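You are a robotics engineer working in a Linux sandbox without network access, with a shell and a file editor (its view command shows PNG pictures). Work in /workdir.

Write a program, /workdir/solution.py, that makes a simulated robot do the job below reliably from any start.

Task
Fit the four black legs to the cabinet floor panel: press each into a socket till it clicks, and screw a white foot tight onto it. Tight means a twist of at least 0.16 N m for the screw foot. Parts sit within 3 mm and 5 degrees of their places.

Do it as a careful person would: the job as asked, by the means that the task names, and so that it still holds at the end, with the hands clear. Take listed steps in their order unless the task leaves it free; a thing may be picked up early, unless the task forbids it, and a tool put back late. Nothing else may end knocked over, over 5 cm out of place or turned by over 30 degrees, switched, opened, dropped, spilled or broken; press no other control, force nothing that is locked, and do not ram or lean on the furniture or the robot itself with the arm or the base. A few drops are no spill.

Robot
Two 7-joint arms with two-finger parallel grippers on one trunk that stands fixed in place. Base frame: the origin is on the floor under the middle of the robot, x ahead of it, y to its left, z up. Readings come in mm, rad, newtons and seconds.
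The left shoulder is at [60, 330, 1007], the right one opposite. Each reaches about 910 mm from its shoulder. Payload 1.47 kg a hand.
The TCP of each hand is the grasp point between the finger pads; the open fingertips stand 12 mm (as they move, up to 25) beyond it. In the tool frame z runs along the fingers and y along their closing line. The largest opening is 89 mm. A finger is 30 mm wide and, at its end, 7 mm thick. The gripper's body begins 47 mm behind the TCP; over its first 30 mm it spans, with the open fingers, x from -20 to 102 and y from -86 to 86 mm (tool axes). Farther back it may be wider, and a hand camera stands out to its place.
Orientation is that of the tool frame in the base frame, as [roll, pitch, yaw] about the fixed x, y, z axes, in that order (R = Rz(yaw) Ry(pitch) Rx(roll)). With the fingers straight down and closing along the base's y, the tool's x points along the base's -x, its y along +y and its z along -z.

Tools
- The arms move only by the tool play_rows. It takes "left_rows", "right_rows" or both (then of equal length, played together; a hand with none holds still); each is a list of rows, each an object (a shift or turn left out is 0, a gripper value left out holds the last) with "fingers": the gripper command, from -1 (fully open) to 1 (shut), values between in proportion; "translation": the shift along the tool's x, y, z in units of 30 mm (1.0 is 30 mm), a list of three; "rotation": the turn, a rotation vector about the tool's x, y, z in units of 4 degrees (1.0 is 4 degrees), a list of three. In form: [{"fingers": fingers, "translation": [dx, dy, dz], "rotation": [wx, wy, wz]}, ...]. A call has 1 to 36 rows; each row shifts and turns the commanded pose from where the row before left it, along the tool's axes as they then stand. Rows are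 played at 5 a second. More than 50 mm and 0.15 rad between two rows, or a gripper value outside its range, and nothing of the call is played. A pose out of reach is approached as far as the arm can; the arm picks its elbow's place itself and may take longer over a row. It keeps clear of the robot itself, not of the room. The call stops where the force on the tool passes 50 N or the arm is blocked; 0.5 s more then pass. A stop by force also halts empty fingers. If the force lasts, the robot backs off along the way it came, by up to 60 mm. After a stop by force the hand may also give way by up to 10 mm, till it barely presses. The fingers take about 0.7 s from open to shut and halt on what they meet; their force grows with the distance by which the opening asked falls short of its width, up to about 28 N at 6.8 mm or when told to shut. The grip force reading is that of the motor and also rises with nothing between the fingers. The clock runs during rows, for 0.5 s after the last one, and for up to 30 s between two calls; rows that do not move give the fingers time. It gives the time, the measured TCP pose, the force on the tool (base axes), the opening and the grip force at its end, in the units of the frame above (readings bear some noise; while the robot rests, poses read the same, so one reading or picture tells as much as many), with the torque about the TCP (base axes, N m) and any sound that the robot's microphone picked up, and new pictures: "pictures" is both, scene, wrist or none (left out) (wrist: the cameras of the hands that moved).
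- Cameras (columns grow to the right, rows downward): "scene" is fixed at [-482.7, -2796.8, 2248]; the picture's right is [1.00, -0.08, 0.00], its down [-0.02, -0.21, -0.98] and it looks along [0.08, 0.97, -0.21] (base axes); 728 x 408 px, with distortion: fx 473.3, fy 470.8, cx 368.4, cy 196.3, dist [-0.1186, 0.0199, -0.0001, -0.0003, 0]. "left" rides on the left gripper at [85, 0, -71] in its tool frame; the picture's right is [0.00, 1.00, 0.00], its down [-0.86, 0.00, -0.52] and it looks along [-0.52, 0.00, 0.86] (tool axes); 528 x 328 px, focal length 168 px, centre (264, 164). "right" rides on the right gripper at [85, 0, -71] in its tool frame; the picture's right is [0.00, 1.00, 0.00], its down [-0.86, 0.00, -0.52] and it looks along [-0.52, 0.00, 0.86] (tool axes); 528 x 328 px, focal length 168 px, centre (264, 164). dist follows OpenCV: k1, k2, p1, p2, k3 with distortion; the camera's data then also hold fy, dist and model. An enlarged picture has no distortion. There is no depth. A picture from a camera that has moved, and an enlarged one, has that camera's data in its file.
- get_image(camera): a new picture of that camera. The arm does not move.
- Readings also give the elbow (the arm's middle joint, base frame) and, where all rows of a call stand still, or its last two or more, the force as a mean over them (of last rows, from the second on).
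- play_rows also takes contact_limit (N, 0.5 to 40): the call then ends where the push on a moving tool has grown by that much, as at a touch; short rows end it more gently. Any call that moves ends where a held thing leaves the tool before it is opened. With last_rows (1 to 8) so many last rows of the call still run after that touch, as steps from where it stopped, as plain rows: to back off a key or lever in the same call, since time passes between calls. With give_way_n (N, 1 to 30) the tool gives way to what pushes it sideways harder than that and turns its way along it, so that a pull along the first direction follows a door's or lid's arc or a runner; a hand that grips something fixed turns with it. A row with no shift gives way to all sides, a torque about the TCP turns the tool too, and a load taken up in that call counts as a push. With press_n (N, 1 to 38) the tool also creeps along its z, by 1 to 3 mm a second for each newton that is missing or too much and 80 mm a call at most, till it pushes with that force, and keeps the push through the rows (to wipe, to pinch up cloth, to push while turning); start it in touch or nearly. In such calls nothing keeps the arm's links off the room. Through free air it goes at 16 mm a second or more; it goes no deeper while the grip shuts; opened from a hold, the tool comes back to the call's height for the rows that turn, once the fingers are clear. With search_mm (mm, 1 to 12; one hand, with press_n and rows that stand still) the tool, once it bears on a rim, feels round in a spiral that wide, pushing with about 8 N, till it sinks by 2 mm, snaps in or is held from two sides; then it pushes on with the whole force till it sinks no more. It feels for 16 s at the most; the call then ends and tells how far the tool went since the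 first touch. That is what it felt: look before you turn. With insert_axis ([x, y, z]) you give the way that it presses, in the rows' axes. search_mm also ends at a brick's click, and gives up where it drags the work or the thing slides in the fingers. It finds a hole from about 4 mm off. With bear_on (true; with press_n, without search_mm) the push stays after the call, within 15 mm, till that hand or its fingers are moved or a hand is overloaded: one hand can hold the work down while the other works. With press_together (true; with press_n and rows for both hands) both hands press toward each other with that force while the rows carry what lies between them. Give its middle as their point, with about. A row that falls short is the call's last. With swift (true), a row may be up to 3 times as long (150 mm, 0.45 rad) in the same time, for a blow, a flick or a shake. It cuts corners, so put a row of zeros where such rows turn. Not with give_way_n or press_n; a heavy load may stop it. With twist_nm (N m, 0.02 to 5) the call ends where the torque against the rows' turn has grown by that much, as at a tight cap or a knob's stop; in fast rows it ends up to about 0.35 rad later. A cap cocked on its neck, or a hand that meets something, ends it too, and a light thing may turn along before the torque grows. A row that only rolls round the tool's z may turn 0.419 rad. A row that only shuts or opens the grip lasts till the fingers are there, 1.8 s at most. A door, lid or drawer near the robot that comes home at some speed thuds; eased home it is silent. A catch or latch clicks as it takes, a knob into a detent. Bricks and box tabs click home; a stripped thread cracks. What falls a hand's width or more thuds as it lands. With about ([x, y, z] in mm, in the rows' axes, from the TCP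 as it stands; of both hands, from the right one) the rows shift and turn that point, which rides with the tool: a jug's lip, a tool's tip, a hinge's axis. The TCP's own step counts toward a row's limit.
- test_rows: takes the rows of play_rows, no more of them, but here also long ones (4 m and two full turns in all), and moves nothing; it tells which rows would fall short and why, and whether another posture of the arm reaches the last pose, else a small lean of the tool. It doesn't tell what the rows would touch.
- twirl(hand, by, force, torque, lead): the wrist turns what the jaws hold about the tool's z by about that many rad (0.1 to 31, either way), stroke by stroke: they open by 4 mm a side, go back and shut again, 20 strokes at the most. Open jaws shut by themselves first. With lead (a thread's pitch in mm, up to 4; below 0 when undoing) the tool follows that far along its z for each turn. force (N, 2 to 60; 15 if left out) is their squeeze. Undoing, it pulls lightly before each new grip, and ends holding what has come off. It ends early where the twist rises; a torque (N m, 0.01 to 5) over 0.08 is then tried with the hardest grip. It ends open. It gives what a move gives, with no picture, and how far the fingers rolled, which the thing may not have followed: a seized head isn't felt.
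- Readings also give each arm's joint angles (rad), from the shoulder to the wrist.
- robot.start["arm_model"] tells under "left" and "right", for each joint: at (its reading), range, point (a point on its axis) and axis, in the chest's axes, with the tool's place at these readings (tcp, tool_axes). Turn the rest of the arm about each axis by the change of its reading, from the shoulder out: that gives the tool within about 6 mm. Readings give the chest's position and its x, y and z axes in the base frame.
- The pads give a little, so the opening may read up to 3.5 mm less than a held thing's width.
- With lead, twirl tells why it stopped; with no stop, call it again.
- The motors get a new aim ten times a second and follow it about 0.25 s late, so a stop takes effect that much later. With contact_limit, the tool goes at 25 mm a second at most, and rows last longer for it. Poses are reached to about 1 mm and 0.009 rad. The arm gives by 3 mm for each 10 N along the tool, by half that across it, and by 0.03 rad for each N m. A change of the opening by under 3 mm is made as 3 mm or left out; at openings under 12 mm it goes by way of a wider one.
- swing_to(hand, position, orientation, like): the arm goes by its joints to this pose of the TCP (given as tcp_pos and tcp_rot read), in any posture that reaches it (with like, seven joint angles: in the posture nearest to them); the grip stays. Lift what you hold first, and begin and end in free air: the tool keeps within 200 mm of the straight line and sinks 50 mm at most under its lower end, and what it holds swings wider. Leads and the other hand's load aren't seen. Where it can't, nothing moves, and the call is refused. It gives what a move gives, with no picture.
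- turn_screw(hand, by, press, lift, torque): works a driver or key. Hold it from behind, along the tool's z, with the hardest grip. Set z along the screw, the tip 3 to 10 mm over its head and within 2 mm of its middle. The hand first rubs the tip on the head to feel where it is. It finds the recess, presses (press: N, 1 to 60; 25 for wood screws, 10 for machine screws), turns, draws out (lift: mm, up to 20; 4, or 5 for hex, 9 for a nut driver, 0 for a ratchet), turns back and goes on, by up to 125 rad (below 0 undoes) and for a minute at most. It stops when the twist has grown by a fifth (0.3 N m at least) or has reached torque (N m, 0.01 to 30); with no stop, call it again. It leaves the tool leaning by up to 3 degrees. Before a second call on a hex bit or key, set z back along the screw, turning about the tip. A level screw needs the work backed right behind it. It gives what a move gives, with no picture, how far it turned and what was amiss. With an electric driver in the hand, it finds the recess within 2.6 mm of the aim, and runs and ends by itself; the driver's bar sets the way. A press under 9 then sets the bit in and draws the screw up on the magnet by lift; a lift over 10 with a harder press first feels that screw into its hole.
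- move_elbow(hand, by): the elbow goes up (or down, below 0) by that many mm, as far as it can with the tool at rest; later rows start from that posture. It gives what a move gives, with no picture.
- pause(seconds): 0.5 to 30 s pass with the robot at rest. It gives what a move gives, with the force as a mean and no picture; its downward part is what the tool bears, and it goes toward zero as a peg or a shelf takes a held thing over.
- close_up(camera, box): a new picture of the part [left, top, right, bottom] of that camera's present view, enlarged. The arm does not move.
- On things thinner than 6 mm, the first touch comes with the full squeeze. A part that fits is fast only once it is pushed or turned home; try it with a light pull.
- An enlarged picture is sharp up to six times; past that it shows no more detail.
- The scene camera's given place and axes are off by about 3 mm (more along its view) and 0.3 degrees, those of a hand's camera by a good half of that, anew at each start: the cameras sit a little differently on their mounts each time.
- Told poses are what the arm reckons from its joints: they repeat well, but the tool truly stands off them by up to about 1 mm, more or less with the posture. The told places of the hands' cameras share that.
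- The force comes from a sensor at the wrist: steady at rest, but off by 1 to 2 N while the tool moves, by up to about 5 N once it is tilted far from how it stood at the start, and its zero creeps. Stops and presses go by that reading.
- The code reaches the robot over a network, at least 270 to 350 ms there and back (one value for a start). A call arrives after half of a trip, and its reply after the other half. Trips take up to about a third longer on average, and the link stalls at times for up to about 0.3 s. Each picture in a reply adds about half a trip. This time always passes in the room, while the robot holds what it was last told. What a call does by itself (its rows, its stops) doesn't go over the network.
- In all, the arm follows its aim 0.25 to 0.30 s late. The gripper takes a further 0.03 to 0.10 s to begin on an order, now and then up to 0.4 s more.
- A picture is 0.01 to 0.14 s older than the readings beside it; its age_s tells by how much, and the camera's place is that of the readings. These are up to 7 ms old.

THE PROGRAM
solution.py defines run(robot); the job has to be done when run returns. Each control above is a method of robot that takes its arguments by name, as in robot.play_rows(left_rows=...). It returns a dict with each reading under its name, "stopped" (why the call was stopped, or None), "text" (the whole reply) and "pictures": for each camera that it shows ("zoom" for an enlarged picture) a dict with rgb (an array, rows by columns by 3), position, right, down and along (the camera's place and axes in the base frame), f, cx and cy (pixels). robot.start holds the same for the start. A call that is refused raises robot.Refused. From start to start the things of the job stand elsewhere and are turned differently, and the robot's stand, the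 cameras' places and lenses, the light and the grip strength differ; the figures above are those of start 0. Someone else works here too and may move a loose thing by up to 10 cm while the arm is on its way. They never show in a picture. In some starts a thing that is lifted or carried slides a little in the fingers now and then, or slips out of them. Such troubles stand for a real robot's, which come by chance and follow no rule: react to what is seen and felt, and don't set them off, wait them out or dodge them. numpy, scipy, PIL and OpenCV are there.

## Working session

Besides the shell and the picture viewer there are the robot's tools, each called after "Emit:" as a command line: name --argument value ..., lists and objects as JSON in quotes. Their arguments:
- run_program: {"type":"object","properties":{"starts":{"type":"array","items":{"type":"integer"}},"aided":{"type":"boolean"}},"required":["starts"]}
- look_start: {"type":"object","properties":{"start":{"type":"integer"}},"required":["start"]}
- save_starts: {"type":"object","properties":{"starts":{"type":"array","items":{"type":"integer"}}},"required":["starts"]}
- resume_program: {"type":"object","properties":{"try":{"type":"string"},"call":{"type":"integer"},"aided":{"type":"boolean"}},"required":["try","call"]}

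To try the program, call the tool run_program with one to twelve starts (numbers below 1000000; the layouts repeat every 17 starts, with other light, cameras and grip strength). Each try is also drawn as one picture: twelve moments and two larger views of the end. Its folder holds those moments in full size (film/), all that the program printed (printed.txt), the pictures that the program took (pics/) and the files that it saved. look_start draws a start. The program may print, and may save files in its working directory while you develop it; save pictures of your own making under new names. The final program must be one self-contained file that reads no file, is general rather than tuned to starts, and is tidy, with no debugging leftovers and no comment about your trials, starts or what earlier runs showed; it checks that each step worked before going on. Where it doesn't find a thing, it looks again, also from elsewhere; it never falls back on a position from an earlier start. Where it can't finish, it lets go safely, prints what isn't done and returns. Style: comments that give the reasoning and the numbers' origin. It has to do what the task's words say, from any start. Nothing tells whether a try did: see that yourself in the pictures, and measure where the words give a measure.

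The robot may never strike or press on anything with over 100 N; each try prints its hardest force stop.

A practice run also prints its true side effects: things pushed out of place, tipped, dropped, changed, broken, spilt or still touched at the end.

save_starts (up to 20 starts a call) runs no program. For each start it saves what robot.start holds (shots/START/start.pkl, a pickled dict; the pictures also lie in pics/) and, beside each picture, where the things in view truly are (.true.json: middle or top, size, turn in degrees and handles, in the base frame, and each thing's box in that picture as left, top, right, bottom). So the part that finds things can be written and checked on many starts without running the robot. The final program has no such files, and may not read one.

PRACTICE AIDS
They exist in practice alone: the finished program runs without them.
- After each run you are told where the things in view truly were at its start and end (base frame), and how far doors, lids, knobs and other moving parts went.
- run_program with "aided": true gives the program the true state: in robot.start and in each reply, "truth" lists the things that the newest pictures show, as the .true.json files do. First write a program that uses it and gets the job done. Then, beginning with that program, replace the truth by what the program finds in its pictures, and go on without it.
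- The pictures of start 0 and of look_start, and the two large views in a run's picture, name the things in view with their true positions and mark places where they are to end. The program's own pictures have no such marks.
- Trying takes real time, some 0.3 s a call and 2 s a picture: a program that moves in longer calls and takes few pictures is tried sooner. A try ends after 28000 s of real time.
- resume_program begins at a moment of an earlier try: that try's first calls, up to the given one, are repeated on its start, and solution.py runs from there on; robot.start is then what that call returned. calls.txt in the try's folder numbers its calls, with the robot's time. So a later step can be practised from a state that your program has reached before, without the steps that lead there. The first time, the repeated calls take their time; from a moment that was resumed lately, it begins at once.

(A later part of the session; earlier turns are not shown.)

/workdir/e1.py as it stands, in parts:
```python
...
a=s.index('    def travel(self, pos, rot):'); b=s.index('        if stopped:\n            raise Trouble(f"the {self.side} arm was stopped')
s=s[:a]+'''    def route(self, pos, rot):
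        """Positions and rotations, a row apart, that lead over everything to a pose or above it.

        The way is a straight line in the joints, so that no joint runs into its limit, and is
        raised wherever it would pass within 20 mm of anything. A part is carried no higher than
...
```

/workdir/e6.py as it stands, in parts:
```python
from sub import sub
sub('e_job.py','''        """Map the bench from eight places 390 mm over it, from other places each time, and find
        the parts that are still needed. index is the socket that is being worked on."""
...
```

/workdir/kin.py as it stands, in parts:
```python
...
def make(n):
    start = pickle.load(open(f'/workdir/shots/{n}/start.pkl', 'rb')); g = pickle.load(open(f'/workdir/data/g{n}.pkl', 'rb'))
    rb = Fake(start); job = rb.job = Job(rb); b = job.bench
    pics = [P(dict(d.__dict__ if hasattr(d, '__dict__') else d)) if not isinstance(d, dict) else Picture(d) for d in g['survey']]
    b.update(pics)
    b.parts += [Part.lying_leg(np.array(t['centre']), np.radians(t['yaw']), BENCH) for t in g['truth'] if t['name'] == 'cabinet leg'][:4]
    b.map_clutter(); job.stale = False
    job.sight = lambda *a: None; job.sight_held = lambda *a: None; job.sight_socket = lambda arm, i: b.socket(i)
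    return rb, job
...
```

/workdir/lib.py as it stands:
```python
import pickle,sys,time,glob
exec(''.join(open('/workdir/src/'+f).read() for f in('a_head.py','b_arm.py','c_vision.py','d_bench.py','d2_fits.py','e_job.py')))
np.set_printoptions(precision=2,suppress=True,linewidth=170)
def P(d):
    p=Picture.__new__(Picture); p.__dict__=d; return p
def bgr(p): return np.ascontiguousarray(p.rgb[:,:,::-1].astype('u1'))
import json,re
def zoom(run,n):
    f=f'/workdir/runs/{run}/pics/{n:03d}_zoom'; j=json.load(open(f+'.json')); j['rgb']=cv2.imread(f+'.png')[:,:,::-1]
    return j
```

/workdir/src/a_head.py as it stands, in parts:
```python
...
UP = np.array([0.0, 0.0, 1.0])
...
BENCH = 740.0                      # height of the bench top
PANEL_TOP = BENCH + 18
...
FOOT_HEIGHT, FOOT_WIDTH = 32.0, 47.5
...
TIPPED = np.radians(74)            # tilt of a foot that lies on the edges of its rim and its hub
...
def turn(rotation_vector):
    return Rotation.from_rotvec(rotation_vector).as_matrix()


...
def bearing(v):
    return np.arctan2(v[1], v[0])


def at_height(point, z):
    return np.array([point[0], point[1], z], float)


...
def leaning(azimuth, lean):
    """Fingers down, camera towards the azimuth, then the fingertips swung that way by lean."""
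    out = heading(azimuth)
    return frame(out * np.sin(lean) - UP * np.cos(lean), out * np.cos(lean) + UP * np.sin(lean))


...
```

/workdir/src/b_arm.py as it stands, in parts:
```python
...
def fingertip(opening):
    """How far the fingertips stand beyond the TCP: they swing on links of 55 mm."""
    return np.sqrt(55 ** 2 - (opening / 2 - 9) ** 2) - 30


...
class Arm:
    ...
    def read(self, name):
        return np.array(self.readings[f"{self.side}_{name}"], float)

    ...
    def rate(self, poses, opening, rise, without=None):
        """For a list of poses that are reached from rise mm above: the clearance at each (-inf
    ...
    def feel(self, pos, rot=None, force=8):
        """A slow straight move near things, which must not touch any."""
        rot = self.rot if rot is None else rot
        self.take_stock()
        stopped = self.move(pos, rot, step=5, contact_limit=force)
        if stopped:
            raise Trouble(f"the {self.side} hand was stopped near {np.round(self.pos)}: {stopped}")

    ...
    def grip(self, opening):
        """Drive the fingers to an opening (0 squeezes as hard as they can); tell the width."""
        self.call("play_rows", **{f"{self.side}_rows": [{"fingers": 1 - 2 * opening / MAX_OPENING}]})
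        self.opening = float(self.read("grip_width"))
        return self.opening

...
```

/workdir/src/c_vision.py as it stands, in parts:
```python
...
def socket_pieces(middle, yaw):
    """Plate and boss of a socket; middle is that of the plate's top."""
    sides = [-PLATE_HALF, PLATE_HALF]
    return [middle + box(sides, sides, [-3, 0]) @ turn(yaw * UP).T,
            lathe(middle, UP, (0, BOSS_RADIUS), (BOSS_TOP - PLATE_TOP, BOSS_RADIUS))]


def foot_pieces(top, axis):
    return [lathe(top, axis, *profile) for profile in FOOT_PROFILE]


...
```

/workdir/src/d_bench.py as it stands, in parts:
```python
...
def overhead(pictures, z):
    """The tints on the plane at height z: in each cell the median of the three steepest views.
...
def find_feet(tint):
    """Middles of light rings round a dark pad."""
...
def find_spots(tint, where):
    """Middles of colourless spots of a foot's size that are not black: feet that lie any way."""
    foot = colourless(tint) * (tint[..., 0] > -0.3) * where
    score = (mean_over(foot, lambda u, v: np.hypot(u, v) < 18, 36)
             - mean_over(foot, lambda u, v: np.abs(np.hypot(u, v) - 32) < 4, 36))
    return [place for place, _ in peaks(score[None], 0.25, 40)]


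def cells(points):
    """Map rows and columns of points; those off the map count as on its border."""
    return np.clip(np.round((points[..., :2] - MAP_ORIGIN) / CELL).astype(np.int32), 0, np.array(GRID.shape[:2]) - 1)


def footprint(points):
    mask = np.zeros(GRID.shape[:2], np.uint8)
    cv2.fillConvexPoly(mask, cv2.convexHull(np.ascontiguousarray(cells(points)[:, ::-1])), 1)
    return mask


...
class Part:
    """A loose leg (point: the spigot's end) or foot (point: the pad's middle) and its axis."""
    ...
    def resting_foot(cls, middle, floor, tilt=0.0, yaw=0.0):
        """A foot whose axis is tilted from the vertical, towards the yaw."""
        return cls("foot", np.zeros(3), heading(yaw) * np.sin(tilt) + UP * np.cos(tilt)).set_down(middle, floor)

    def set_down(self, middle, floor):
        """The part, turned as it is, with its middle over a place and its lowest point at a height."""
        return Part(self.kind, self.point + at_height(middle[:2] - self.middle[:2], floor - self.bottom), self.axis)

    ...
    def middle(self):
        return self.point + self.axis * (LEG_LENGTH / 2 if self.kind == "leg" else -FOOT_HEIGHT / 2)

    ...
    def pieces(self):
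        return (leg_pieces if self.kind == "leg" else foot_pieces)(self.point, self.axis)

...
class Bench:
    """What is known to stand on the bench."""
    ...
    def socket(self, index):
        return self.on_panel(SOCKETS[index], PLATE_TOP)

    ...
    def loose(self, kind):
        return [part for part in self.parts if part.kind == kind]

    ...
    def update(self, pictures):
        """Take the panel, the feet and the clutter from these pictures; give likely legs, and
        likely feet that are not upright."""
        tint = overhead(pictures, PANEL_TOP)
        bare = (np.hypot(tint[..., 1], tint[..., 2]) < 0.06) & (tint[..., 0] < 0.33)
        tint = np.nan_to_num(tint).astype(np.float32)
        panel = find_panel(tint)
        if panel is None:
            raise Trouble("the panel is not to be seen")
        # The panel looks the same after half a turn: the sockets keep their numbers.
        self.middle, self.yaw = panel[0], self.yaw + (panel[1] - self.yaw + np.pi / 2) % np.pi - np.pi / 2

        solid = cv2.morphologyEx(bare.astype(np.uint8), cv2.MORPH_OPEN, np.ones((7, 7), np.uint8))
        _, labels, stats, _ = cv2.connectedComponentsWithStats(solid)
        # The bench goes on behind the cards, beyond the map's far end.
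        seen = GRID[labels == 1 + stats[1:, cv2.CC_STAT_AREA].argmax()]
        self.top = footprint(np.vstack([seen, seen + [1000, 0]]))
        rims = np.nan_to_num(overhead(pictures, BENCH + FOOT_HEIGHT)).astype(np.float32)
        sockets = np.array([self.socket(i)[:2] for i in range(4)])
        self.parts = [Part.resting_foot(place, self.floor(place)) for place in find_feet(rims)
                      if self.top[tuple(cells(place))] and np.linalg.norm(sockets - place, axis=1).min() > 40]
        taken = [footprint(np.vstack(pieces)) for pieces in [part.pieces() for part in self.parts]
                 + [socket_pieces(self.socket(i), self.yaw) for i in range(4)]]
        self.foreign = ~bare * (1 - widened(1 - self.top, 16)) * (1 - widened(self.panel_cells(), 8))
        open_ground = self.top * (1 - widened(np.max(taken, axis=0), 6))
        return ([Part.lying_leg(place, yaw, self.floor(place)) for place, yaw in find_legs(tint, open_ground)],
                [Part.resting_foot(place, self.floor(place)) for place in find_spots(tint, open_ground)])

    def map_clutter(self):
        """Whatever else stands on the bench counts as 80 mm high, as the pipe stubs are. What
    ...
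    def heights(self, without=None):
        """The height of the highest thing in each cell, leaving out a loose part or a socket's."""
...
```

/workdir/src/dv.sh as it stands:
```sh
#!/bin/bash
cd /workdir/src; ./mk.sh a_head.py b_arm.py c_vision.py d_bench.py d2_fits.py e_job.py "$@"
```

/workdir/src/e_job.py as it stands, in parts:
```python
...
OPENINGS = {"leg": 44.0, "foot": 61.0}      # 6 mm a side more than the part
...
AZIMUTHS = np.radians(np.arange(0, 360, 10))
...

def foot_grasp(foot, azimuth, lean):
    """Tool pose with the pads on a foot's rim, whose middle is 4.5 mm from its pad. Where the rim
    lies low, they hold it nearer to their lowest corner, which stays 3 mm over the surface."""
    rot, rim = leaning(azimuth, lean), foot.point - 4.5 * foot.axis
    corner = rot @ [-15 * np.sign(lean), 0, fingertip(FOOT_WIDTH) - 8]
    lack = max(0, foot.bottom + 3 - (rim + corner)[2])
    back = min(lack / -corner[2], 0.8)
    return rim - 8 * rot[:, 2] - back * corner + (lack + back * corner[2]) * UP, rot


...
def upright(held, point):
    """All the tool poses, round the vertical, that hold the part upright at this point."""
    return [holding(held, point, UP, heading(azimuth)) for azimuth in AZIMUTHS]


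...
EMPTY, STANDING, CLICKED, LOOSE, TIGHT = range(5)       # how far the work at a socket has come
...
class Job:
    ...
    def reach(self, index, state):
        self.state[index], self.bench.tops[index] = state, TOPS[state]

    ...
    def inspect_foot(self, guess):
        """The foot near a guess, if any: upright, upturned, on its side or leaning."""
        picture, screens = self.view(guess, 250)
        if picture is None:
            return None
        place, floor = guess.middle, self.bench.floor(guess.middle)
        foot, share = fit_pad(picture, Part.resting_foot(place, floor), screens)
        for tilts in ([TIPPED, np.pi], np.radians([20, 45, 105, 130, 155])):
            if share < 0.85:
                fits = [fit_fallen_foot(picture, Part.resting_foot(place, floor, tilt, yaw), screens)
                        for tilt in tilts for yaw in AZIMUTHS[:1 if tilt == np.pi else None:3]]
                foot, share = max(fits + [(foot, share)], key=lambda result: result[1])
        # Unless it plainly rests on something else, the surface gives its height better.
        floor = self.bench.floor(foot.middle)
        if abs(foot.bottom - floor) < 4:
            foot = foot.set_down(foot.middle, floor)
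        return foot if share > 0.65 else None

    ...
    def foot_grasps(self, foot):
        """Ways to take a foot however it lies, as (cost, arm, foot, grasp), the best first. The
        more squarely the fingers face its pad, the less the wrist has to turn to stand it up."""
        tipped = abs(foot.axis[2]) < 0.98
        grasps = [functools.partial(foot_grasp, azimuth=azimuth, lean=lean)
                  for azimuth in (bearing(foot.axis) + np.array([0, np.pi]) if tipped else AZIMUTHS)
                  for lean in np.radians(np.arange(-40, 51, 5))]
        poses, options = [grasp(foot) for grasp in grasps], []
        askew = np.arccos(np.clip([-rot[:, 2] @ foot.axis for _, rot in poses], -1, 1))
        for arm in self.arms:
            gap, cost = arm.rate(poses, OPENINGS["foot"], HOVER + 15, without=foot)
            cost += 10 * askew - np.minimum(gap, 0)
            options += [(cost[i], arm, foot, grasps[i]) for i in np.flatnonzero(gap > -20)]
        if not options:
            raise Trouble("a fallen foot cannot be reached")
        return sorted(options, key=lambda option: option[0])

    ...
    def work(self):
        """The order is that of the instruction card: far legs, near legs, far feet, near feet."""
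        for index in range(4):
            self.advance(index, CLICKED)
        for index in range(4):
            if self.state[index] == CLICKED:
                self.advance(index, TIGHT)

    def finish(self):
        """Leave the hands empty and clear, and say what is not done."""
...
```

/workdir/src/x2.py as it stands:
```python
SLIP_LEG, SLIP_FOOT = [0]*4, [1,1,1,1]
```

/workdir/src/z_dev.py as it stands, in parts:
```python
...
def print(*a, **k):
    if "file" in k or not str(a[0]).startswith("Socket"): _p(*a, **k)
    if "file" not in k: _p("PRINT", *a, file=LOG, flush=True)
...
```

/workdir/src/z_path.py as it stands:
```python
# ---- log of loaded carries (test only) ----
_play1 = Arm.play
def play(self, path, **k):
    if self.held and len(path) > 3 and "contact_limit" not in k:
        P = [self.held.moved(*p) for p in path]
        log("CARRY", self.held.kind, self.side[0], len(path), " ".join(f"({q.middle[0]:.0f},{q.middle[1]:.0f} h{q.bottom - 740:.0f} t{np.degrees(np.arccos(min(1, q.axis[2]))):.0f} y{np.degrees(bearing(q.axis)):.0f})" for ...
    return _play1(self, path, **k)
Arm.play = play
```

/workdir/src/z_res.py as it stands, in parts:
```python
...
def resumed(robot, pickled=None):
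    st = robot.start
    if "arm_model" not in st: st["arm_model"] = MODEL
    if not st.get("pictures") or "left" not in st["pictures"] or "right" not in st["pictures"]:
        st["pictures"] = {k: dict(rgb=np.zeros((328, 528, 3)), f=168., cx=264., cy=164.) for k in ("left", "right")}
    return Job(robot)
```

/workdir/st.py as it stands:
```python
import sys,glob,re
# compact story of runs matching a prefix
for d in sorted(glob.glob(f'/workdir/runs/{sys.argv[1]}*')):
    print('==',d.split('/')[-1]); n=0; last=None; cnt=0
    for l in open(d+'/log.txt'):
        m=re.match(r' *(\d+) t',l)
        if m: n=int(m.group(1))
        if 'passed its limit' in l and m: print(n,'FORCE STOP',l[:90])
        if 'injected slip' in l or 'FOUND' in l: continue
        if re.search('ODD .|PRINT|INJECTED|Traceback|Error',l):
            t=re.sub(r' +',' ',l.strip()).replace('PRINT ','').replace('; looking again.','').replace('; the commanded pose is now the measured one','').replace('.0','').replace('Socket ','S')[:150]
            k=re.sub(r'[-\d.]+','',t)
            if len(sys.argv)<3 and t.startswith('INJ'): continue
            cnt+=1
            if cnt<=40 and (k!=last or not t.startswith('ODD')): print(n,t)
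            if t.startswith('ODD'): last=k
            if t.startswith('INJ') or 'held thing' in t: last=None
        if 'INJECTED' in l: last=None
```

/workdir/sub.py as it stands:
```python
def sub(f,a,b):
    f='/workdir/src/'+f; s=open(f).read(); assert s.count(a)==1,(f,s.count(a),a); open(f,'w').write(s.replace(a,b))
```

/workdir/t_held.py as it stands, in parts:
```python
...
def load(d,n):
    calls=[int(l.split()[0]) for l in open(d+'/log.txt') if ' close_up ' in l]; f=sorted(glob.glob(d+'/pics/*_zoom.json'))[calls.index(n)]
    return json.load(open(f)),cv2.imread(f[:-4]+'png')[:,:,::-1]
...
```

Emit:
run_program --starts '[3,5,9]' --aided true

```text
start 3: the program ran to its end; ended at 1600 s after 692 calls; force stops 0; side effects: none; picture: runs/034_start3/film.png
truly, at the start (base frame, mm): cabinet leg middle [806.0, 201.0, 757.0], turned -100.0 degrees; cabinet leg middle [442.0, 256.0, 757.0], turned -24.0 degrees; cabinet leg middle [466.0, 30.0, 757.0], turned 66.0 degrees; cabinet leg middle [546.0, 244.0, 757.0], turned 110.0 degrees; screw foot middle [700.0, -260.0, 756.0], turned 98.0 degrees; screw foot middle [484.0, -289.0, 756.0], turned -100.0 degrees; screw foot middle [471.0, -186.0, 756.0], turned 139.0 degrees; screw foot middle [613.0, -368.0, 756.0], turned -147.0 degrees; blue pipe stub middle [580.0, 345.0, 780.0], turned -90.0 degrees; red pipe stub middle [630.0, 345.0, 780.0], turned -90.0 degrees; blue pipe stub middle [580.0, 395.0, 780.0], turned -90.0 degrees; red pipe stub middle [630.0, 395.0, 780.0], turned -90.0 degrees; pipe block middle [605.0, 395.0, 752.0], turned -90.0 degrees; blue pipe stub middle [580.0, 445.0, 780.0], turned -90.0 degrees; red pipe stub middle [630.0, 445.0, 780.0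], turned -90.0 degrees; pressure gauge middle [700.0, 355.0, 757.0], turned -90.0 degrees
truly, at the end (base frame, mm): cabinet leg middle [585.0, 73.0, 809.0], turned 118.0 degrees; cabinet leg middle [709.0, 73.0, 809.0], turned 148.0 degrees; cabinet leg middle [708.0, -147.0, 809.0], turned 152.0 degrees; cabinet leg middle [584.0, -147.0, 809.0], turned 45.0 degrees; screw foot middle [810.0, -282.0, 761.0], turned -159.0 degrees; screw foot middle [584.0, -147.0, 855.0], turned -112.0 degrees; screw foot middle [709.0, 73.0, 855.0], turned 128.0 degrees; screw foot middle [708.0, -147.0, 855.0], turned -160.0 degrees; blue pipe stub middle [580.0, 445.0, 780.0], turned -90.0 degrees; blue pipe stub middle [580.0, 395.0, 780.0], turned -90.0 degrees; red pipe stub middle [630.0, 445.0, 780.0], turned -90.0 degrees; blue pipe stub middle [580.0, 345.0, 780.0], turned -90.0 degrees; red pipe stub middle [630.0, 395.0, 780.0], turned -90.0 degrees; pipe block middle [605.0, 395.0, 752.0], turned -90.0 degrees; red pipe stub middle [630.0, 345.0, 780.0], turned -90.0 degrees
Not done: socket 4 has a leg without a foot.
calls 692 cpu 76

start 5: the program ran to its end; ended at 2247 s after 986 calls; force stops 0; side effects: none; picture: runs/034_start5/film.png
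truly, at the start (base frame, mm): cabinet leg middle [406.0, 161.0, 757.0], turned 164.0 degrees; cabinet leg middle [404.0, 81.0, 757.0], turned -10.0 degrees; cabinet leg middle [666.0, 204.0, 757.0], turned -120.0 degrees; cabinet leg middle [754.0, 198.0, 757.0], turned -43.0 degrees; screw foot middle [598.0, -236.0, 756.0], turned -58.0 degrees; screw foot middle [489.0, -336.0, 756.0], turned 56.0 degrees; screw foot middle [641.0, -319.0, 756.0], turned -126.0 degrees; screw foot middle [735.0, -278.0, 756.0], turned 176.0 degrees; blue pipe stub middle [580.0, 345.0, 780.0], turned -90.0 degrees; red pipe stub middle [630.0, 345.0, 780.0], turned -90.0 degrees; blue pipe stub middle [580.0, 395.0, 780.0], turned -90.0 degrees; cabinet floor panel middle [645.0, -35.0, 759.0], turned -90.0 degrees; red pipe stub middle [630.0, 395.0, 780.0], turned -90.0 degrees; pipe block middle [605.0, 395.0, 752.0], turned -90.0 degrees; blue pipe stub middle [580.0, 445.0, 780.0], turned -90.0 degrees; pressure gauge middle [700.0, 355.0, 757.0], turned -90.0 degrees
truly, at the end (base frame, mm): cabinet leg middle [583.0, -145.0, 809.0], turned -70.0 degrees; cabinet leg middle [707.0, -145.0, 809.0], turned 95.0 degrees; cabinet leg middle [707.0, 75.0, 809.0], turned 51.0 degrees; cabinet leg middle [583.0, 75.0, 809.0], turned -157.0 degrees; screw foot middle [622.0, -287.0, 756.0], turned 102.0 degrees; screw foot middle [707.0, 75.0, 855.0], turned 44.0 degrees; screw foot middle [707.0, -145.0, 855.0], turned -151.0 degrees; screw foot middle [782.0, -150.0, 761.0], turned -107.0 degrees; red pipe stub middle [630.0, 445.0, 780.0], turned -90.0 degrees; red pipe stub middle [630.0, 395.0, 780.0], turned -90.0 degrees; pipe block middle [605.0, 395.0, 752.0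], turned -90.0 degrees; red pipe stub middle [630.0, 345.0, 780.0], turned -90.0 degrees
Not done: socket 3 has a leg without a foot.
Not done: socket 4 has a leg without a foot.
calls 986 cpu 143

start 9: the program ran to its end; ended at 1793 s after 731 calls; force stops 0; side effects: none; picture: runs/034_start9/film.png
truly, at the start (base frame, mm): cabinet leg middle [723.0, 267.0, 757.0], turned 31.0 degrees; cabinet leg middle [601.0, 352.0, 757.0], turned 119.0 degrees; cabinet leg middle [387.0, 183.0, 757.0], turned 20.0 degrees; cabinet leg middle [798.0, 413.0, 757.0], turned -71.0 degrees; screw foot middle [617.0, -178.0, 756.0], turned 174.0 degrees; screw foot middle [734.0, -182.0, 756.0], turned 113.0 degrees; screw foot middle [658.0, -250.0, 756.0], turned -78.0 degrees; screw foot middle [428.0, -161.0, 756.0], turned 169.0 degrees; cabinet floor panel middle [645.0, 65.0, 759.0], turned -90.0 degrees; blue pipe stub middle [580.0, 445.0, 780.0], turned -90.0 degrees; red pipe stub middle [630.0, 445.0, 780.0], turned -90.0 degrees
truly, at the end (base frame, mm): cabinet leg middle [708.0, -48.0, 809.0], turned 145.0 degrees; cabinet leg middle [584.0, -47.0, 809.0], turned 50.0 degrees; cabinet leg middle [709.0, 172.0, 809.0], turned 154.0 degrees; cabinet leg middle [585.0, 173.0, 809.0], turned 26.0 degrees; screw foot middle [709.0, 172.0, 855.0], turned 107.0 degrees; screw foot middle [708.0, -48.0, 855.0], turned 105.0 degrees; screw foot middle [585.0, 173.0, 855.0], turned -105.0 degrees; screw foot middle [584.0, -47.0, 855.0], turned -169.0 degrees; blue pipe stub middle [580.0, 545.0, 780.0], turned -90.0 degrees; blue pipe stub middle [580.0, 495.0, 780.0], turned -90.0 degrees; blue pipe stub middle [580.0, 445.0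, 780.0], turned -90.0 degrees; red pipe stub middle [630.0, 545.0, 780.0], turned -90.0 degrees; red pipe stub middle [630.0, 495.0, 780.0], turned -90.0 degrees; red pipe stub middle [630.0, 445.0, 780.0], turned -90.0 degrees; pipe block middle [605.0, 495.0, 752.0], turned -90.0 degrees
Done: four legs have clicked, and four feet are tight.
calls 731 cpu 112
```

```bash
cd /workdir; python3 st.py 034 x | cut -c1-150
```

```text
== 034_start3
224 INJECTED foot [ 711.1 -146.9 913.4]
254 ODD foot [810, -282, 761] t75 y-159
459 S4: the foot is no longer at [ 804. -268. 756.]
491 S4: the foot is no longer at [ 804. -268. 756.]
527 S4: a fallen foot cannot be reached
559 S4: the foot is no longer at [ 804. -268. 756.]
587 S4: no loose foot is to be seen within reach
625 S4: a fallen foot cannot be reached
657 S4: the foot is no longer at [ 802. -264. 756.]
691 S4: a fallen foot cannot be reached
692 Not done: socket 4 has a leg without a foot.
== 034_start5
164 S4: the leg is no longer at [600. 200. 757.]
307 INJECTED foot [741.4 -57.5 892.7]
339 ODD foot [782, -150, 761] t74 y-107
346 S2: the left hand was stopped near [ 596. -234. 798.]: stopped in row 7 (left hand): the force on the tool changed by as much as was asked; the co
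458 INJECTED foot [ 584.9 -166.5 911.8]
496 ODD foot [622, -287, 756] t180 y102; foot [782, -150, 761] t74 y-107
496 S3: a fallen foot cannot be reached
531 S3: a fallen foot cannot be reached
566 S3: a fallen foot cannot be reached
602 S3: a fallen foot cannot be reached
637 S3: a fallen foot cannot be reached
672 S3: a fallen foot cannot be reached
708 S3: a fallen foot cannot be reached
742 S4: a fallen foot cannot be reached
775 S4: a fallen foot cannot be reached
810 S4: a fallen foot cannot be reached
845 S4: a fallen foot cannot be reached
880 S4: a fallen foot cannot be reached
915 S4: a fallen foot cannot be reached
951 S4: a fallen foot cannot be reached
985 S4: a fallen foot cannot be reached
986 Not done: socket 3 has a leg without a foot.
986 Not done: socket 4 has a leg without a foot.
== 034_start9
48 S1: the left arm was stopped near [445. 42. 796.]: stopped in row 18 (left hand): the held thing left the tool
343 INJECTED foot [688.2 121.2 900. ]
404 ODD foot [661, 67, 774] t0 y-136
481 INJECTED foot [ 645.1 -182.9 805.4]
533 ODD foot [653, -197, 761] t75 y-35; foot [662, 67, 774] t0 y-136
613 INJECTED foot [ 585.1 -159.8 856.7]
646 ODD foot [661, -223, 761] t74 y-99
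731 Done: four legs have clicked, and four feet are tight.
```

```bash
cd /workdir; grep -E "FOUND" runs/034_start5/log.txt | tail -5 | cut -c1-170; grep -E "FOUND" runs/034_start3/log.txt | tail -8 | cut -c1-170; ls runs/034_start5/survey*.pkl | wc -l; awk '/^(4[89][0-9]) t/{f=1} /^497 t/{f=0} f' runs/034_start5/log.txt | grep -E "fit#" | awk '$(NF-4)>0.5 || $(NF-3)>0.5' | cut -c1-150 | head -20
```

```text
      FOUND [4, 4, 2, 2] foot [ 780.6 -150.2  761.1] t74; foot [698.4 351.8 725.6] t177
      FOUND [4, 4, 2, 2] foot [ 780.6 -150.2  761.2] t74; foot [698.7 351.9 726.1] t177
      FOUND [4, 4, 2, 2] foot [ 779.3 -150.9  761.7] t77; foot [698.9 351.8 726. ] t177
      FOUND [4, 4, 2, 2] foot [ 780.6 -150.   761.1] t74; foot [698.  351.8 726. ] t177
      FOUND [4, 4, 2, 2] foot [ 780.5 -150.3  761.1] t74; foot [699.2 351.1 725.5] t178
      FOUND [2, 2, 2, 2] foot [ 470. -186.  756.] t0; foot [ 614. -368.  756.] t0; foot [ 484. -288.  756.] t0; foot [ 804. -268.  756.] t0
      FOUND [4, 4, 4, 2] foot [ 804. -268.  756.] t0
      FOUND [4, 4, 4, 2] foot [ 810.1 -282.7  761.4] t75
      FOUND [4, 4, 4, 2] foot [ 804. -268.  756.] t0
      FOUND [4, 4, 4, 2] foot [ 806. -258.  756.] t0
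      FOUND [4, 4, 4, 2] foot [ 810.1 -282.8  761.4] t75
      FOUND [4, 4, 4, 2] foot [ 802. -264.  756.] t0
      FOUND [4, 4, 4, 2] foot [ 809.9 -282.6  761.3] t75
19
      fit#138 review/sight_seated_foot/fit_pad change[13.52, 12.97, -6.62] share 0.25 mid[ 594.5 -133.5  874.4]
      fit#139 find/inspect_foot/fit_pad change[3.85, -7.93, 2.16] share 0.28 mid[ 785.8 -157.9  774.2]
      fit#140 find/inspect_foot/fit_fallen_foot change[-1.48, -0.04, 2.34, -0.12, 0.01] share 0.80 mid[ 785.9 -150.7  765.1]
      fit#141 find/inspect_foot/fit_fallen_foot change[-14.62, -7.32, -0.16, -0.23, 0.14] share 0.25 mid[ 772.3 -155.9  763.2]
      fit#142 find/inspect_foot/fit_fallen_foot change[-5.97, 4.82, -0.28, 0.2, 0.15] share 0.26 mid[ 777.6 -140.3  763.2]
      fit#143 find/inspect_foot/fit_fallen_foot change[-9.77, -3.16, 7.72, 0.17, -0.02] share 0.25 mid[ 771.3 -147.8  770.3]
      fit#144 find/inspect_foot/fit_fallen_foot change[-10.11, -5.36, 2.58, -0.28, 0.1] share 0.26 mid[ 770.6 -150.3  765.8]
      fit#145 find/inspect_foot/fit_fallen_foot change[-9.27, 0.47, 5.3, 0.51, -0.15] share 0.57 mid[ 767.2 -149.4  767.2]
      fit#146 find/inspect_foot/fit_fallen_foot change[-9.08, 0.38, 6.26, -0.01, -0.15] share 0.60 mid[ 767.4 -149.5  768.1]
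      fit#147 find/inspect_foot/fit_fallen_foot change[4.94, 1.81, -4.01, 0.07, 0.12] share 0.29 mid[ 782.7 -151.1  759.3]
      fit#148 find/inspect_foot/fit_fallen_foot change[-9.28, -3.9, -1.7, 0.11, 0.13] share 0.28 mid[ 770.7 -158.6  761.7]
      fit#149 find/inspect_foot/fit_fallen_foot change[-6.45, -3.4, -6.94, -0.13, 0.16] share 0.39 mid[ 774.8 -158.4  756.6]
      fit#150 find/inspect_foot/fit_fallen_foot change[-5.36, -4.8, -0.62, -0.16, 0.17] share 0.26 mid[ 778.4 -159.5  762.9]
      fit#151 find/inspect_foot/fit_fallen_foot change[-7.96, 7.53, 1.84, 0.34, -0.09] share 0.33 mid[ 779.4 -143.5  764.1]
      fit#152 find/inspect_foot/fit_fallen_foot change[-7.38, -4.36, -1.2, 0.0, 0.01] share 0.32 mid[ 774.6 -154.3  749.2]
      fit#153 find/inspect_foot/fit_fallen_foot change[-7.43, 7.55, -1.45, -0.17, -0.09] share 0.25 mid[ 776.9 -142.8  764.5]
      fit#154 find/inspect_foot/fit_fallen_foot change[-6.16, -9.16, -3.0, 0.42, -0.23] share 0.31 mid[ 777.8 -156.8  762.6]
      fit#155 find/inspect_foot/fit_fallen_foot change[-4.14, 3.0, -0.4, 0.11, -0.05] share 0.25 mid[ 778.7 -145.   765.6]
      fit#156 find/inspect_foot/fit_fallen_foot change[-10.94, -8.74, -2.44, 0.72, -0.27] share 0.27 mid[ 769.3 -156.1  763. ]
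      fit#157 find/inspect_foot/fit_fallen_foot change[-11.16, -8.84, -1.14, 0.16, -0.21] share 0.28 mid[ 769.  -156.5  764.5]
```

```bash
cd /workdir; cat > map2.py <<'EOF'
exec(open('lib.py').read())
out=[]
for f in sys.argv[1:]:
    d=pickle.load(open(f,'rb')); pics=[P({**x,'rgb':x['rgb'].astype(np.float32)}) for x in d['pics']]
    b=Bench(); bars,spots=b.update(pics); b.map_clutter(); print('feet',[p.middle[:2] for p in b.parts],'spots',[x.middle[:2] for x in spots[:8]])
    t=overhead(pics,PANEL_TOP); im=np.dstack([np.clip(128+150*t[...,0],0,255)]*3); im[...,2]+=200*np.nan_to_num(t[...,1]); im=np.nan_to_num(im).clip(0,255).astype('u1')
    h=cv2.applyColorMap(np.clip((b.heights()-BENCH)*1.5,0,255).astype('u1'),cv2.COLORMAP_JET)
    c=lambda a: cv2.resize(np.ascontiguousarray(a[130:400,130:420][::-1,::-1]),None,fx=1.7,fy=1.7)
    out.append(np.hstack([c(im),c(h)]))
cv2.imwrite('pics/m.png',np.vstack(out))
EOF
python3 map2.py runs/034_start5/survey5.pkl runs/034_start3/survey4.pkl
```

```text
feet [] spots [array([ 782., -150.]), array([886., 450.]), array([700., 364.]), array([ 624., -284.]), array([858., 598.]), array([838., -76.]), array([840.,  14.]), array([882., 738.])]
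feet [] spots [array([ 848., -120.]), array([858., 598.]), array([ 810., -300.]), array([ 938., -264.]), array([850., -20.]), array([540., 708.]), array([938., 454.]), array([862., 738.])]
```

View /workdir/pics/m.png

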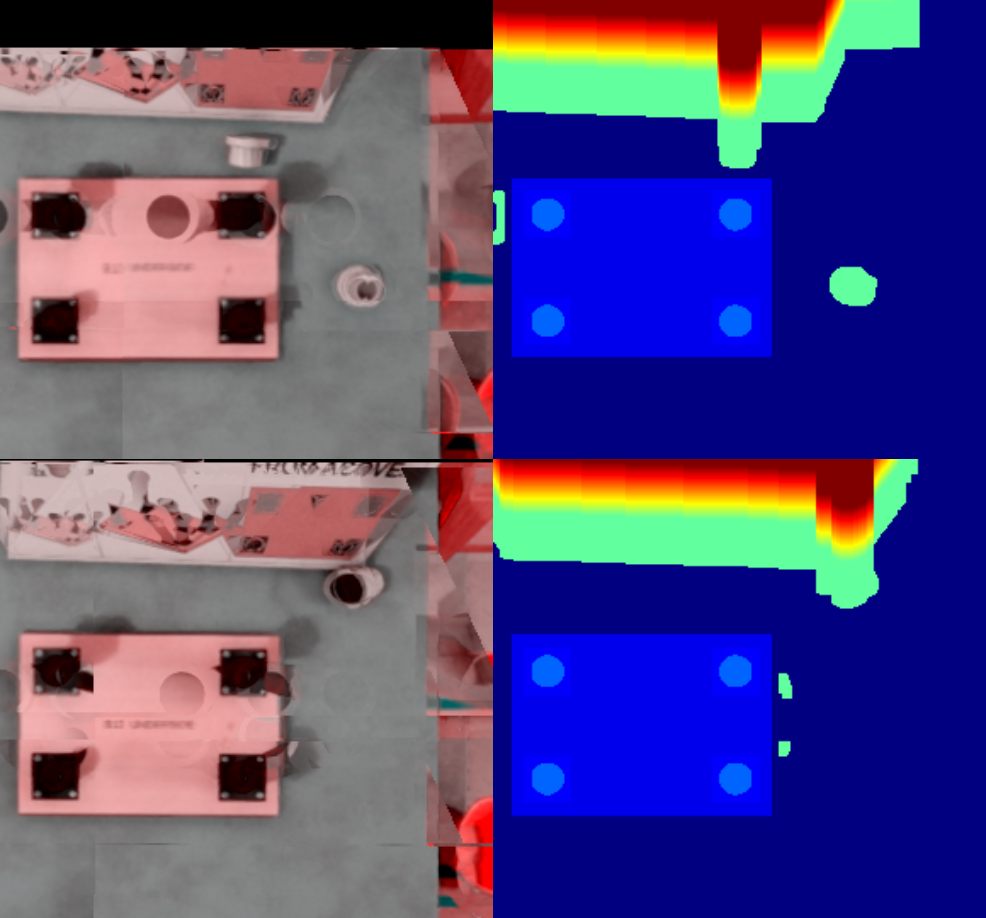

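```bash
cd /workdir; cat > e7.py <<'EOF'
from sub import sub
sub('d_bench.py','''        """Take the panel, the feet and the clutter from these pictures; give likely legs, and
        likely feet that are not upright."""''','''        """Take the panel and the clutter from these pictures; give likely legs and likely feet."""''')
sub('d_bench.py','''        self.parts = [Part.resting_foot(place, self.floor(place)) for place in find_feet(rims)
                      if self.top[tuple(cells(place))] and np.linalg.norm(sockets - place, axis=1).min() > 40]
        taken = [footprint(np.vstack(pieces)) for pieces in [part.pieces() for part in self.parts]
                 + [socket_pieces(self.socket(i), self.yaw) for i in range(4)]]
''','''        rings = [place for place in find_feet(rims)
                 if self.top[tuple(cells(place))] and np.linalg.norm(sockets - place, axis=1).min() > 40]
        taken = [footprint(np.vstack(pieces)) for pieces in [foot_pieces(at_height(place, 0), UP) for place in rings]
                 + [socket_pieces(self.socket(i), self.yaw) for i in range(4)]]
        self.parts = []
''')
sub('d_bench.py','''for place in find_spots(tint, open_ground)])''','''for place in rings + find_spots(tint, open_ground)])''')
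sub('e_job.py','''        # Unless it plainly rests on something else, the surface gives its height better.
        floor = self.bench.floor(foot.middle)
        if abs(foot.bottom - floor) < 4:
            foot = foot.set_down(foot.middle, floor)
        return foot if share > 0.65 else None''','''        # A white thing of another size fits only by floating, or by sinking into the bench.
        if share < 0.65 or not BENCH - 7 < foot.bottom < self.bench.floor(foot.middle) + 10:
            return None
        # Unless it plainly rests on something else, the surface gives its height better.
        floor = self.bench.floor(foot.middle)
        return foot.set_down(foot.middle, floor) if abs(foot.bottom - floor) < 4 or foot.upright else foot''')
s=open('kin.py').read()
s=s.replace("    b.map_clutter(); job.stale","    b.parts += [Part.resting_foot(np.array(t['centre']), BENCH) for t in g['truth'] if t['name'] == 'screw foot'][:4]\n    b.map_clutter(); job.stale")
open('kin.py','w').write(s)
EOF
python3 e7.py; cat > cover.py <<'EOF'
import sys; A=sys.argv[1:]; sys.argv=sys.argv[:1]
exec(open('kin.py').read().split("if __name__")[0])
rb, job = make(int(A[0])); b=job.bench; b.parts=[]
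for i in range(4): job.reach(i, TIGHT if i<2 else CLICKED)
H=b.heights(); b.heights=lambda without=None: H
_w=widened; C={}
def widened(im,r):
    if im is not H: return _w(im,r)
    if r not in C: C[r]=_w(im,r)
    return C[r]
print('     ', ' '.join(f'{y:4d}' for y in range(280,-361,-53)))
for x in range(830,480,-45):
    row=[]
    for y in range(280,-361,-53):
        p=np.array([x,y,0.]); fl=b.floor(p)
        if widened(H,18)[tuple(cells(p))]>fl: row.append('   .'); continue
        ok=0
        for yaw in AZIMUTHS[::6]:
            try: job.foot_grasps(Part.resting_foot(p,fl,TIPPED,yaw+.2)); ok+=1
            except Trouble: pass
        row.append(f'{ok:4d}')
    print(x,' ',' '.join(row),flush=True)
EOF
time python3 cover.py 5
```

```text
       280  227  174  121   68   15  -38  -91 -144 -197 -250 -303 -356
830      4    3    .    .    .    .    .    .    .    .    .    1    4
785      6    4    4    1    0    0    2    0    0    0    3    6    6
740      5    6    5    .    .    1    5    1    .    .    6    6    6
695      4    6    5    .    .    2    6    2    .    .    5    6    6
650      3    6    6    .    2    4    6    5    2    .    6    6    6
605      2    6    6    .    .    4    6    4    .    .    6    6    6
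560      2    6    6    .    .    4    6    5    .    .    6    6    6
515      6    6    6    6    5    6    6    6    5    6    6    6    6
real	0m16.734s
user	0m16.702s
sys	0m0.232s
```

```bash
cd /workdir; cp src/e_job.py /tmp/e_job_noroll.py; cat > e8.py <<'EOF'
from sub import sub
sub('e_job.py','''def foot_grasp(foot, azimuth, lean):
    """Tool pose with the pads on a foot's rim, whose middle is 4.5 mm from its pad. Where the rim
    lies low, they hold it nearer to their lowest corner, which stays 3 mm over the surface."""
    rot, rim = leaning(azimuth, lean), foot.point - 4.5 * foot.axis
    corner = rot @ [-15 * np.sign(lean), 0, fingertip(FOOT_WIDTH) - 8]
    lack = max(0, foot.bottom + 3 - (rim + corner)[2])
''','''def foot_grasp(foot, azimuth, lean, roll=0.0):
    """Tool pose with the pads on a foot's rim, whose middle is 4.5 mm from its pad. Where the rim
    lies low, they hold it nearer to their lowest corner, which stays 3 mm over the surface."""
    rot, rim = turn(foot.axis * roll) @ leaning(azimuth, lean), foot.point - 4.5 * foot.axis
    corner = rot @ [-15 * np.sign(lean), 0, fingertip(FOOT_WIDTH) - 8]
    lack = max(0, foot.bottom + 3 - (rim + corner)[2] + (OPENINGS["foot"] / 2 + 7) * abs(rot[2, 1]))
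''')
sub('e_job.py','''        grasps = [functools.partial(foot_grasp, azimuth=azimuth, lean=lean)
                  for azimuth in (bearing(foot.axis) + np.array([0, np.pi]) if tipped else AZIMUTHS)
''','''        grasps = [functools.partial(foot_grasp, azimuth=azimuth, lean=lean, roll=roll)
                  for azimuth in (bearing(foot.axis) + np.array([0, np.pi]) if tipped else AZIMUTHS)
                  for roll in (np.radians([-30, -15, 0, 15, 30]) if tipped else [0])
''')
EOF
python3 e8.py; python3 cover.py 5
```

```text
       280  227  174  121   68   15  -38  -91 -144 -197 -250 -303 -356
830      6    6    .    .    .    .    .    .    .    .    .    6    6
785      6    6    6    5    1    4    4    4    2    3    4    6    6
740      6    6    6    .    .    5    6    5    .    .    6    6    6
695      6    6    6    .    .    5    6    3    .    .    6    6    6
650      6    6    6    .    3    6    6    6    4    .    6    6    6
605      4    6    6    .    .    6    6    6    .    .    6    6    6
560      4    6    6    .    .    6    6    6    .    .    6    6    6
515      6    6    6    6    6    6    6    6    6    6    6    6    6
```

```bash
cd /workdir; cat > e9.py <<'EOF'
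from sub import sub
sub('e_job.py','np.radians([-30, -15, 0, 15, 30]) if tipped','np.radians([-26, -13, 0, 13, 26]) if tipped')
sub('e_job.py','''        askew = np.arccos(np.clip([-rot[:, 2] @ foot.axis for _, rot in poses], -1, 1))
''','''        askew = np.array([np.arccos(np.clip(-rot[:, 2] @ foot.axis, -1, 1)) + 2 * abs(rot[2, 1]) for _, rot in poses])
''')
EOF
python3 e9.py; grep CAMERA runs/034_start[35]/log.txt; grep -E "^(459|496) t" runs/034_start[35]/log.txt | cut -c1-130; cat > src/x1.py <<'EOF'
def run(robot):
    job = resumed(robot)
    five = robot.start["t"] != 0 and STATE
    for i in range(4): job.reach(i, STATE[i])
    job.surveys = 1
    for arm, e in zip(job.arms, ERR): arm.camera_error = np.array(e)
    for arm in job.arms: arm.grip(61); arm.feel(arm.pos + 60 * UP)
    job.work(); job.finish()
EOF
```

```text
runs/034_start3/log.txt:      CAMERA right [ 3.3  0.9 -4.9]
runs/034_start3/log.txt:      CAMERA left [ 0.7  0.7 -2.1]
runs/034_start5/log.txt:      CAMERA right [0.7 0.9 1.5]
runs/034_start5/log.txt:      CAMERA left [-0.4  0.3 -1.8]
runs/034_start3/log.txt:459 t0 r pick/sight/close_up close_up  p[ 802.7 -268.2  830.4] lean10 az-0 F[ 0.7 -2.1 -0.9] Tz0.04 w61.2 
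runs/034_start3/log.txt:496 t1160 r survey/survey/travel 9  p[ 699.9  -78.4 1041.1] lean14 az0 F[ 0.5 -2.3 -1.2] Tz0.06 w61.2 q[-0
runs/034_start5/log.txt:459 t1046 r advance/let_go/grip 1  p[ 584.9 -166.5  911.8] lean0 az3 F[-1.3 -1.4  0.6] Tz0.00 w61.1 q[ 0.3
runs/034_start5/log.txt:496 t0 l inspect_foot/view/close_up close_up  p[634.7 361.2 917.1] lean14 az3 F[ 0.2 -0.1  0.3] Tz-0.03 w6
```

```bash
cd /workdir; echo 'SLIP_LEG, SLIP_FOOT = [0]*4, [0,0,0,0,1]; STATE=[4,4,2,2]; ERR=[[-.4,.3,-1.8],[.7,.9,1.5]]' > src/x2.py; src/dv.sh z_dev.py z_path.py x2.py z_slip.py z_res.py x1.py
```

```text
(no output)
```

Emit:
resume_program --try "034_start5" --call 459 --aided true

```text
start 5: the program ran to its end; ended at 2179 s after 475 calls; force stops 0; side effects: none; picture: runs/035_start5/film.png
truly, at the start (base frame, mm): cabinet leg middle [406.0, 161.0, 757.0], turned 164.0 degrees; cabinet leg middle [404.0, 81.0, 757.0], turned -10.0 degrees; cabinet leg middle [666.0, 204.0, 757.0], turned -120.0 degrees; cabinet leg middle [754.0, 198.0, 757.0], turned -43.0 degrees; screw foot middle [598.0, -236.0, 756.0], turned -58.0 degrees; screw foot middle [489.0, -336.0, 756.0], turned 56.0 degrees; screw foot middle [641.0, -319.0, 756.0], turned -126.0 degrees; screw foot middle [735.0, -278.0, 756.0], turned 176.0 degrees; blue pipe stub middle [580.0, 345.0, 780.0], turned -90.0 degrees; red pipe stub middle [630.0, 345.0, 780.0], turned -90.0 degrees; blue pipe stub middle [580.0, 395.0, 780.0], turned -90.0 degrees; cabinet floor panel middle [645.0, -35.0, 759.0], turned -90.0 degrees; red pipe stub middle [630.0, 395.0, 780.0], turned -90.0 degrees; pipe block middle [605.0, 395.0, 752.0], turned -90.0 degrees; blue pipe stub middle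 [580.0, 445.0, 780.0], turned -90.0 degrees; pressure gauge middle [700.0, 355.0, 757.0], turned -90.0 degrees
truly, at the end (base frame, mm): cabinet leg middle [581.0, -145.0, 809.0], turned -128.0 degrees; cabinet leg middle [705.0, -145.0, 809.0], turned 96.0 degrees; cabinet leg middle [705.0, 75.0, 809.0], turned 51.0 degrees; cabinet leg middle [581.0, 75.0, 809.0], turned 157.0 degrees; screw foot middle [581.0, -145.0, 855.0], turned 126.0 degrees; screw foot middle [705.0, 75.0, 855.0], turned 44.0 degrees; screw foot middle [705.0, -145.0, 855.0], turned -151.0 degrees; screw foot middle [581.0, 75.0, 855.0], turned -82.0 degrees; pipe block middle [605.0, 395.0, 752.0], turned -90.0 degrees
Done: four legs have clicked, and four feet are tight.
```

```bash
cd /workdir; python3 st.py 035 x | cut -c1-150;  grep -E "FOUND" runs/035_start5/log.txt | cut -c1-150
```

```text
== 035_start5
46 ODD foot [622, -287, 756] t180 y102; foot [782, -150, 761] t74 y-107
51 S3: the right hand was stopped near [ 793. -159. 800.]: stopped in row 7 (right hand): the force on the tool changed by as much as was asked; the c
191 S4: the right hand was stopped near [ 793. -159. 800.]: stopped in row 7 (right hand): the force on the tool changed by as much as was asked; the 
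222 ODD foot [782, -150, 761] t74 y-107
222 S4: a fallen foot cannot be reached
253 S4: a fallen foot cannot be reached
290 S4: the right hand was stopped near [ 793. -159. 799.]: stopped in row 7 (right hand): the force on the tool changed by as much as was asked; the 
322 S4: a fallen foot cannot be reached
361 S4: the right hand was stopped near [ 791. -151. 799.]: stopped in row 7 (right hand): the force on the tool changed by as much as was asked; the 
475 Done: four legs have clicked, and four feet are tight.
      FOUND [4, 4, 2, 2] foot [ 780.6 -150.1  761.1] t74; foot [ 620.7 -286.7  756.4] t179
      FOUND [4, 4, 2, 2] foot [ 780.6 -150.2  761.1] t74; foot [ 620.6 -286.5  756.5] t179
      FOUND [4, 4, 4, 2] foot [ 779.4 -150.6  761.7] t77
      FOUND [4, 4, 4, 2] foot [ 779.  -150.8  762. ] t78
      FOUND [4, 4, 4, 2] foot [ 780.7 -150.2  761. ] t74
      FOUND [4, 4, 4, 2] foot [ 779.2 -150.5  761.8] t77
      FOUND [4, 4, 4, 2] foot [ 780.6 -150.   761.1] t74
      FOUND [4, 4, 4, 2] foot [ 779.5 -150.7  761.7] t76
```

```bash
cd /workdir; grep -n -B14 "PRINT Socket 4: the leg is no" runs/034_start5/log.txt | grep -v "text:" | cut -c1-215 | tail -12; echo; grep -n -B9 "PRINT Socket 2: the left hand" runs/034_start5/log.txt | grep -v "text:" | cut -c1-215
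```

```text
213-156 t321 l stand_leg/fetch_leg/put_down 11 {'contact_limit': 4} p[600.6 197.1 768.3] lean12 az-90 F[ 0.9  0.3 -0.1] Tz-0.02 w31.7 q[ 0.5 -0.1  0.6 -1.4] STOP[stopped in row 11 (left hand): the force on the tool 
215-157 t322 l put_down/release/grip 1  p[600.4 197.  768.2] lean12 az-90 F[ 0.6  0.3 -0.3] Tz-0.02 w47.4 q[ 0.5 -0.1  0.6 -1.4]  
216-158 t324 l stand_leg/fetch_leg/put_down 2  p[600.4 197.6 808.7] lean12 az270 F[ 0.7  0.6 -0.3] Tz-0.03 w47.4 q[ 0.5 -0.   0.7 -1.4]  
217-159 t329 l use/park/travel 20  p[ 378.1  518.3 1078.8] lean14 az29 F[ 1.   0.9 -0.2] Tz-0.02 w47.4 q[ 0.1  0.1  1.1 -0.1]  
218-160 t330 r fetch_leg/pick/grip 1  p[ 379.3 -519.7 1079.3] lean14 az-29 F[-0.1 -0.5 -0.3] Tz0.01 w44.2 q[ 0.2  0.1  1.2 -0.2]  
219-161 t338 r fetch_leg/pick/travel 29  p[599.6 179.1 834.6] lean48 az90 F[ 0.  -0.6 -0.8] Tz0.01 w44.2 q[ 0.6  0.5  0.5 -1.5]  
220-162 t339 r pick/travel/move_elbow move_elbow {'by': 150} p[599.8 178.8 834.7] lean48 az90 F[-0.4 -0.4 -0.6] Tz-0.03 w44.2 q[ 0.3  0.9  0.6 -1.7]  
221-163 t341 r pick/travel/feel 2 {'contact_limit': 8} p[600.9 179.9 825.4] lean47 az90 F[-0.2 -0.4 -0.9] Tz-0.01 w44.2 q[ 0.3  0.9  0.6 -1.7]  
222-164 t0 r pick/sight/close_up close_up  p[600.9 179.9 825.4] lean47 az90 F[-0.2 -0.4 -0.9] Tz-0.01 w44.2 q[ 0.3  0.9  0.6 -1.7]  
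223-      truth: leg [583.0, -146.0, 809.0] y-70.0 t0; leg [707.0, -145.0, 809.0] y137.0 t0; leg [707.0, 75.0, 809.0] y92.0 t0; leg [581.0, 198.0, 757.0] y-176.0 t93; foot [598.0, -236.0, 756.0] y-58.0 t0; foot [489
224-      fit#26 pick/sight/fit_lying_leg change[3.32, -10.68, -0.13, -0.2, -0.0] share 0.19 mid[590.8 204.2 757.2]
225:PRINT Socket 4: the leg is no longer at [600. 200. 757.]; looking again.

519-341 t754 l seat_foot/pick/grip 1  p[ 382.1  521.2 1078.4] lean14 az28 F[ 0.4  0.8 -0.1] Tz-0.04 w61.1 q[-0.2 -0.2  1.2  0.1]  
520-342 t761 l seat_foot/pick/travel 30  p[ 598.1 -233.   851. ] lean20 az-70 F[ 0.4  0.3 -0.5] Tz-0.04 w61.1 q[ 0.3 -0.1  0.9 -0.4]  
521-343 t763 l pick/travel/feel 5 {'contact_limit': 8} p[ 595.6 -232.5  830.4] lean20 az-70 F[1.1 0.  0. ] Tz-0.07 w61.1 q[ 0.3 -0.1  0.9 -0.4]  
522-344 t0 l pick/sight/close_up close_up  p[ 595.6 -232.5  830.4] lean20 az-70 F[1.1 0.  0. ] Tz-0.07 w61.1 q[ 0.3 -0.1  0.9 -0.4]  
523-      truth: leg [583.0, -146.0, 809.0] y-70.0 t0; leg [707.0, -146.0, 809.0] y95.0 t0; leg [707.0, 74.0, 809.0] y92.0 t0; leg [583.0, 74.0, 809.0] y-157.0 t0; foot [598.0, -236.0, 756.0] y-58.0 t0; foot [489.0,
524-      fit#116 pick/sight/fit_pad change[0.34, -0.44, 0.21] share 1.00 mid[ 596.3 -236.4  772.2]
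525-345 t765 l advance/seat_foot/pick 1  p[ 595.9 -232.7  820.8] lean20 az-70 F[ 0.8  0.4 -0.5] Tz-0.06 w61.1 q[ 0.3 -0.1  0.8 -0.4]  
526-346 t767 l seat_foot/pick/feel 10 {'contact_limit': 8} p[ 595.6 -233.8  798.2] lean20 az-70 F[0.8 0.1 0.1] Tz-0.05 w61.1 q[ 0.3 -0.1  0.8 -0.4] STOP[stopped in row 7 (left hand): the force on the tool changed by
528:PRINT Socket 2: the left hand was stopped near [ 596. -234.  798.]: stopped in row 7 (left hand): the force on the tool changed by as much as was asked; the commanded pose now lies on the row's line, as far alon
```

```bash
cd /workdir; cat > t9.py <<'EOF'
import sys; sys.argv=sys.argv[:1]
exec(open('kin.py').read().split("if __name__")[0])
rb, job = make(5); b=job.bench; b.parts=b.loose('foot')
for i,s in enumerate([4,2,2,2]): job.reach(i,s)
f=min(b.parts,key=lambda p:np.linalg.norm(p.middle-[598,-236,756])); a=job.arms[0]
pos,rot=foot_grasp(f,np.radians(-70),np.radians(20)); print(pos)
for dz in (0,10,22): print(dz, a.rate([(pos+dz*UP,rot)],61,70,without=f))
EOF
python3 t9.py
```

```text
[ 597.06 -233.43  775.02]
0 (array([5.09]), array([0.57]))
10 (array([15.09]), array([0.55]))
22 (array([27.09]), array([0.54]))
```

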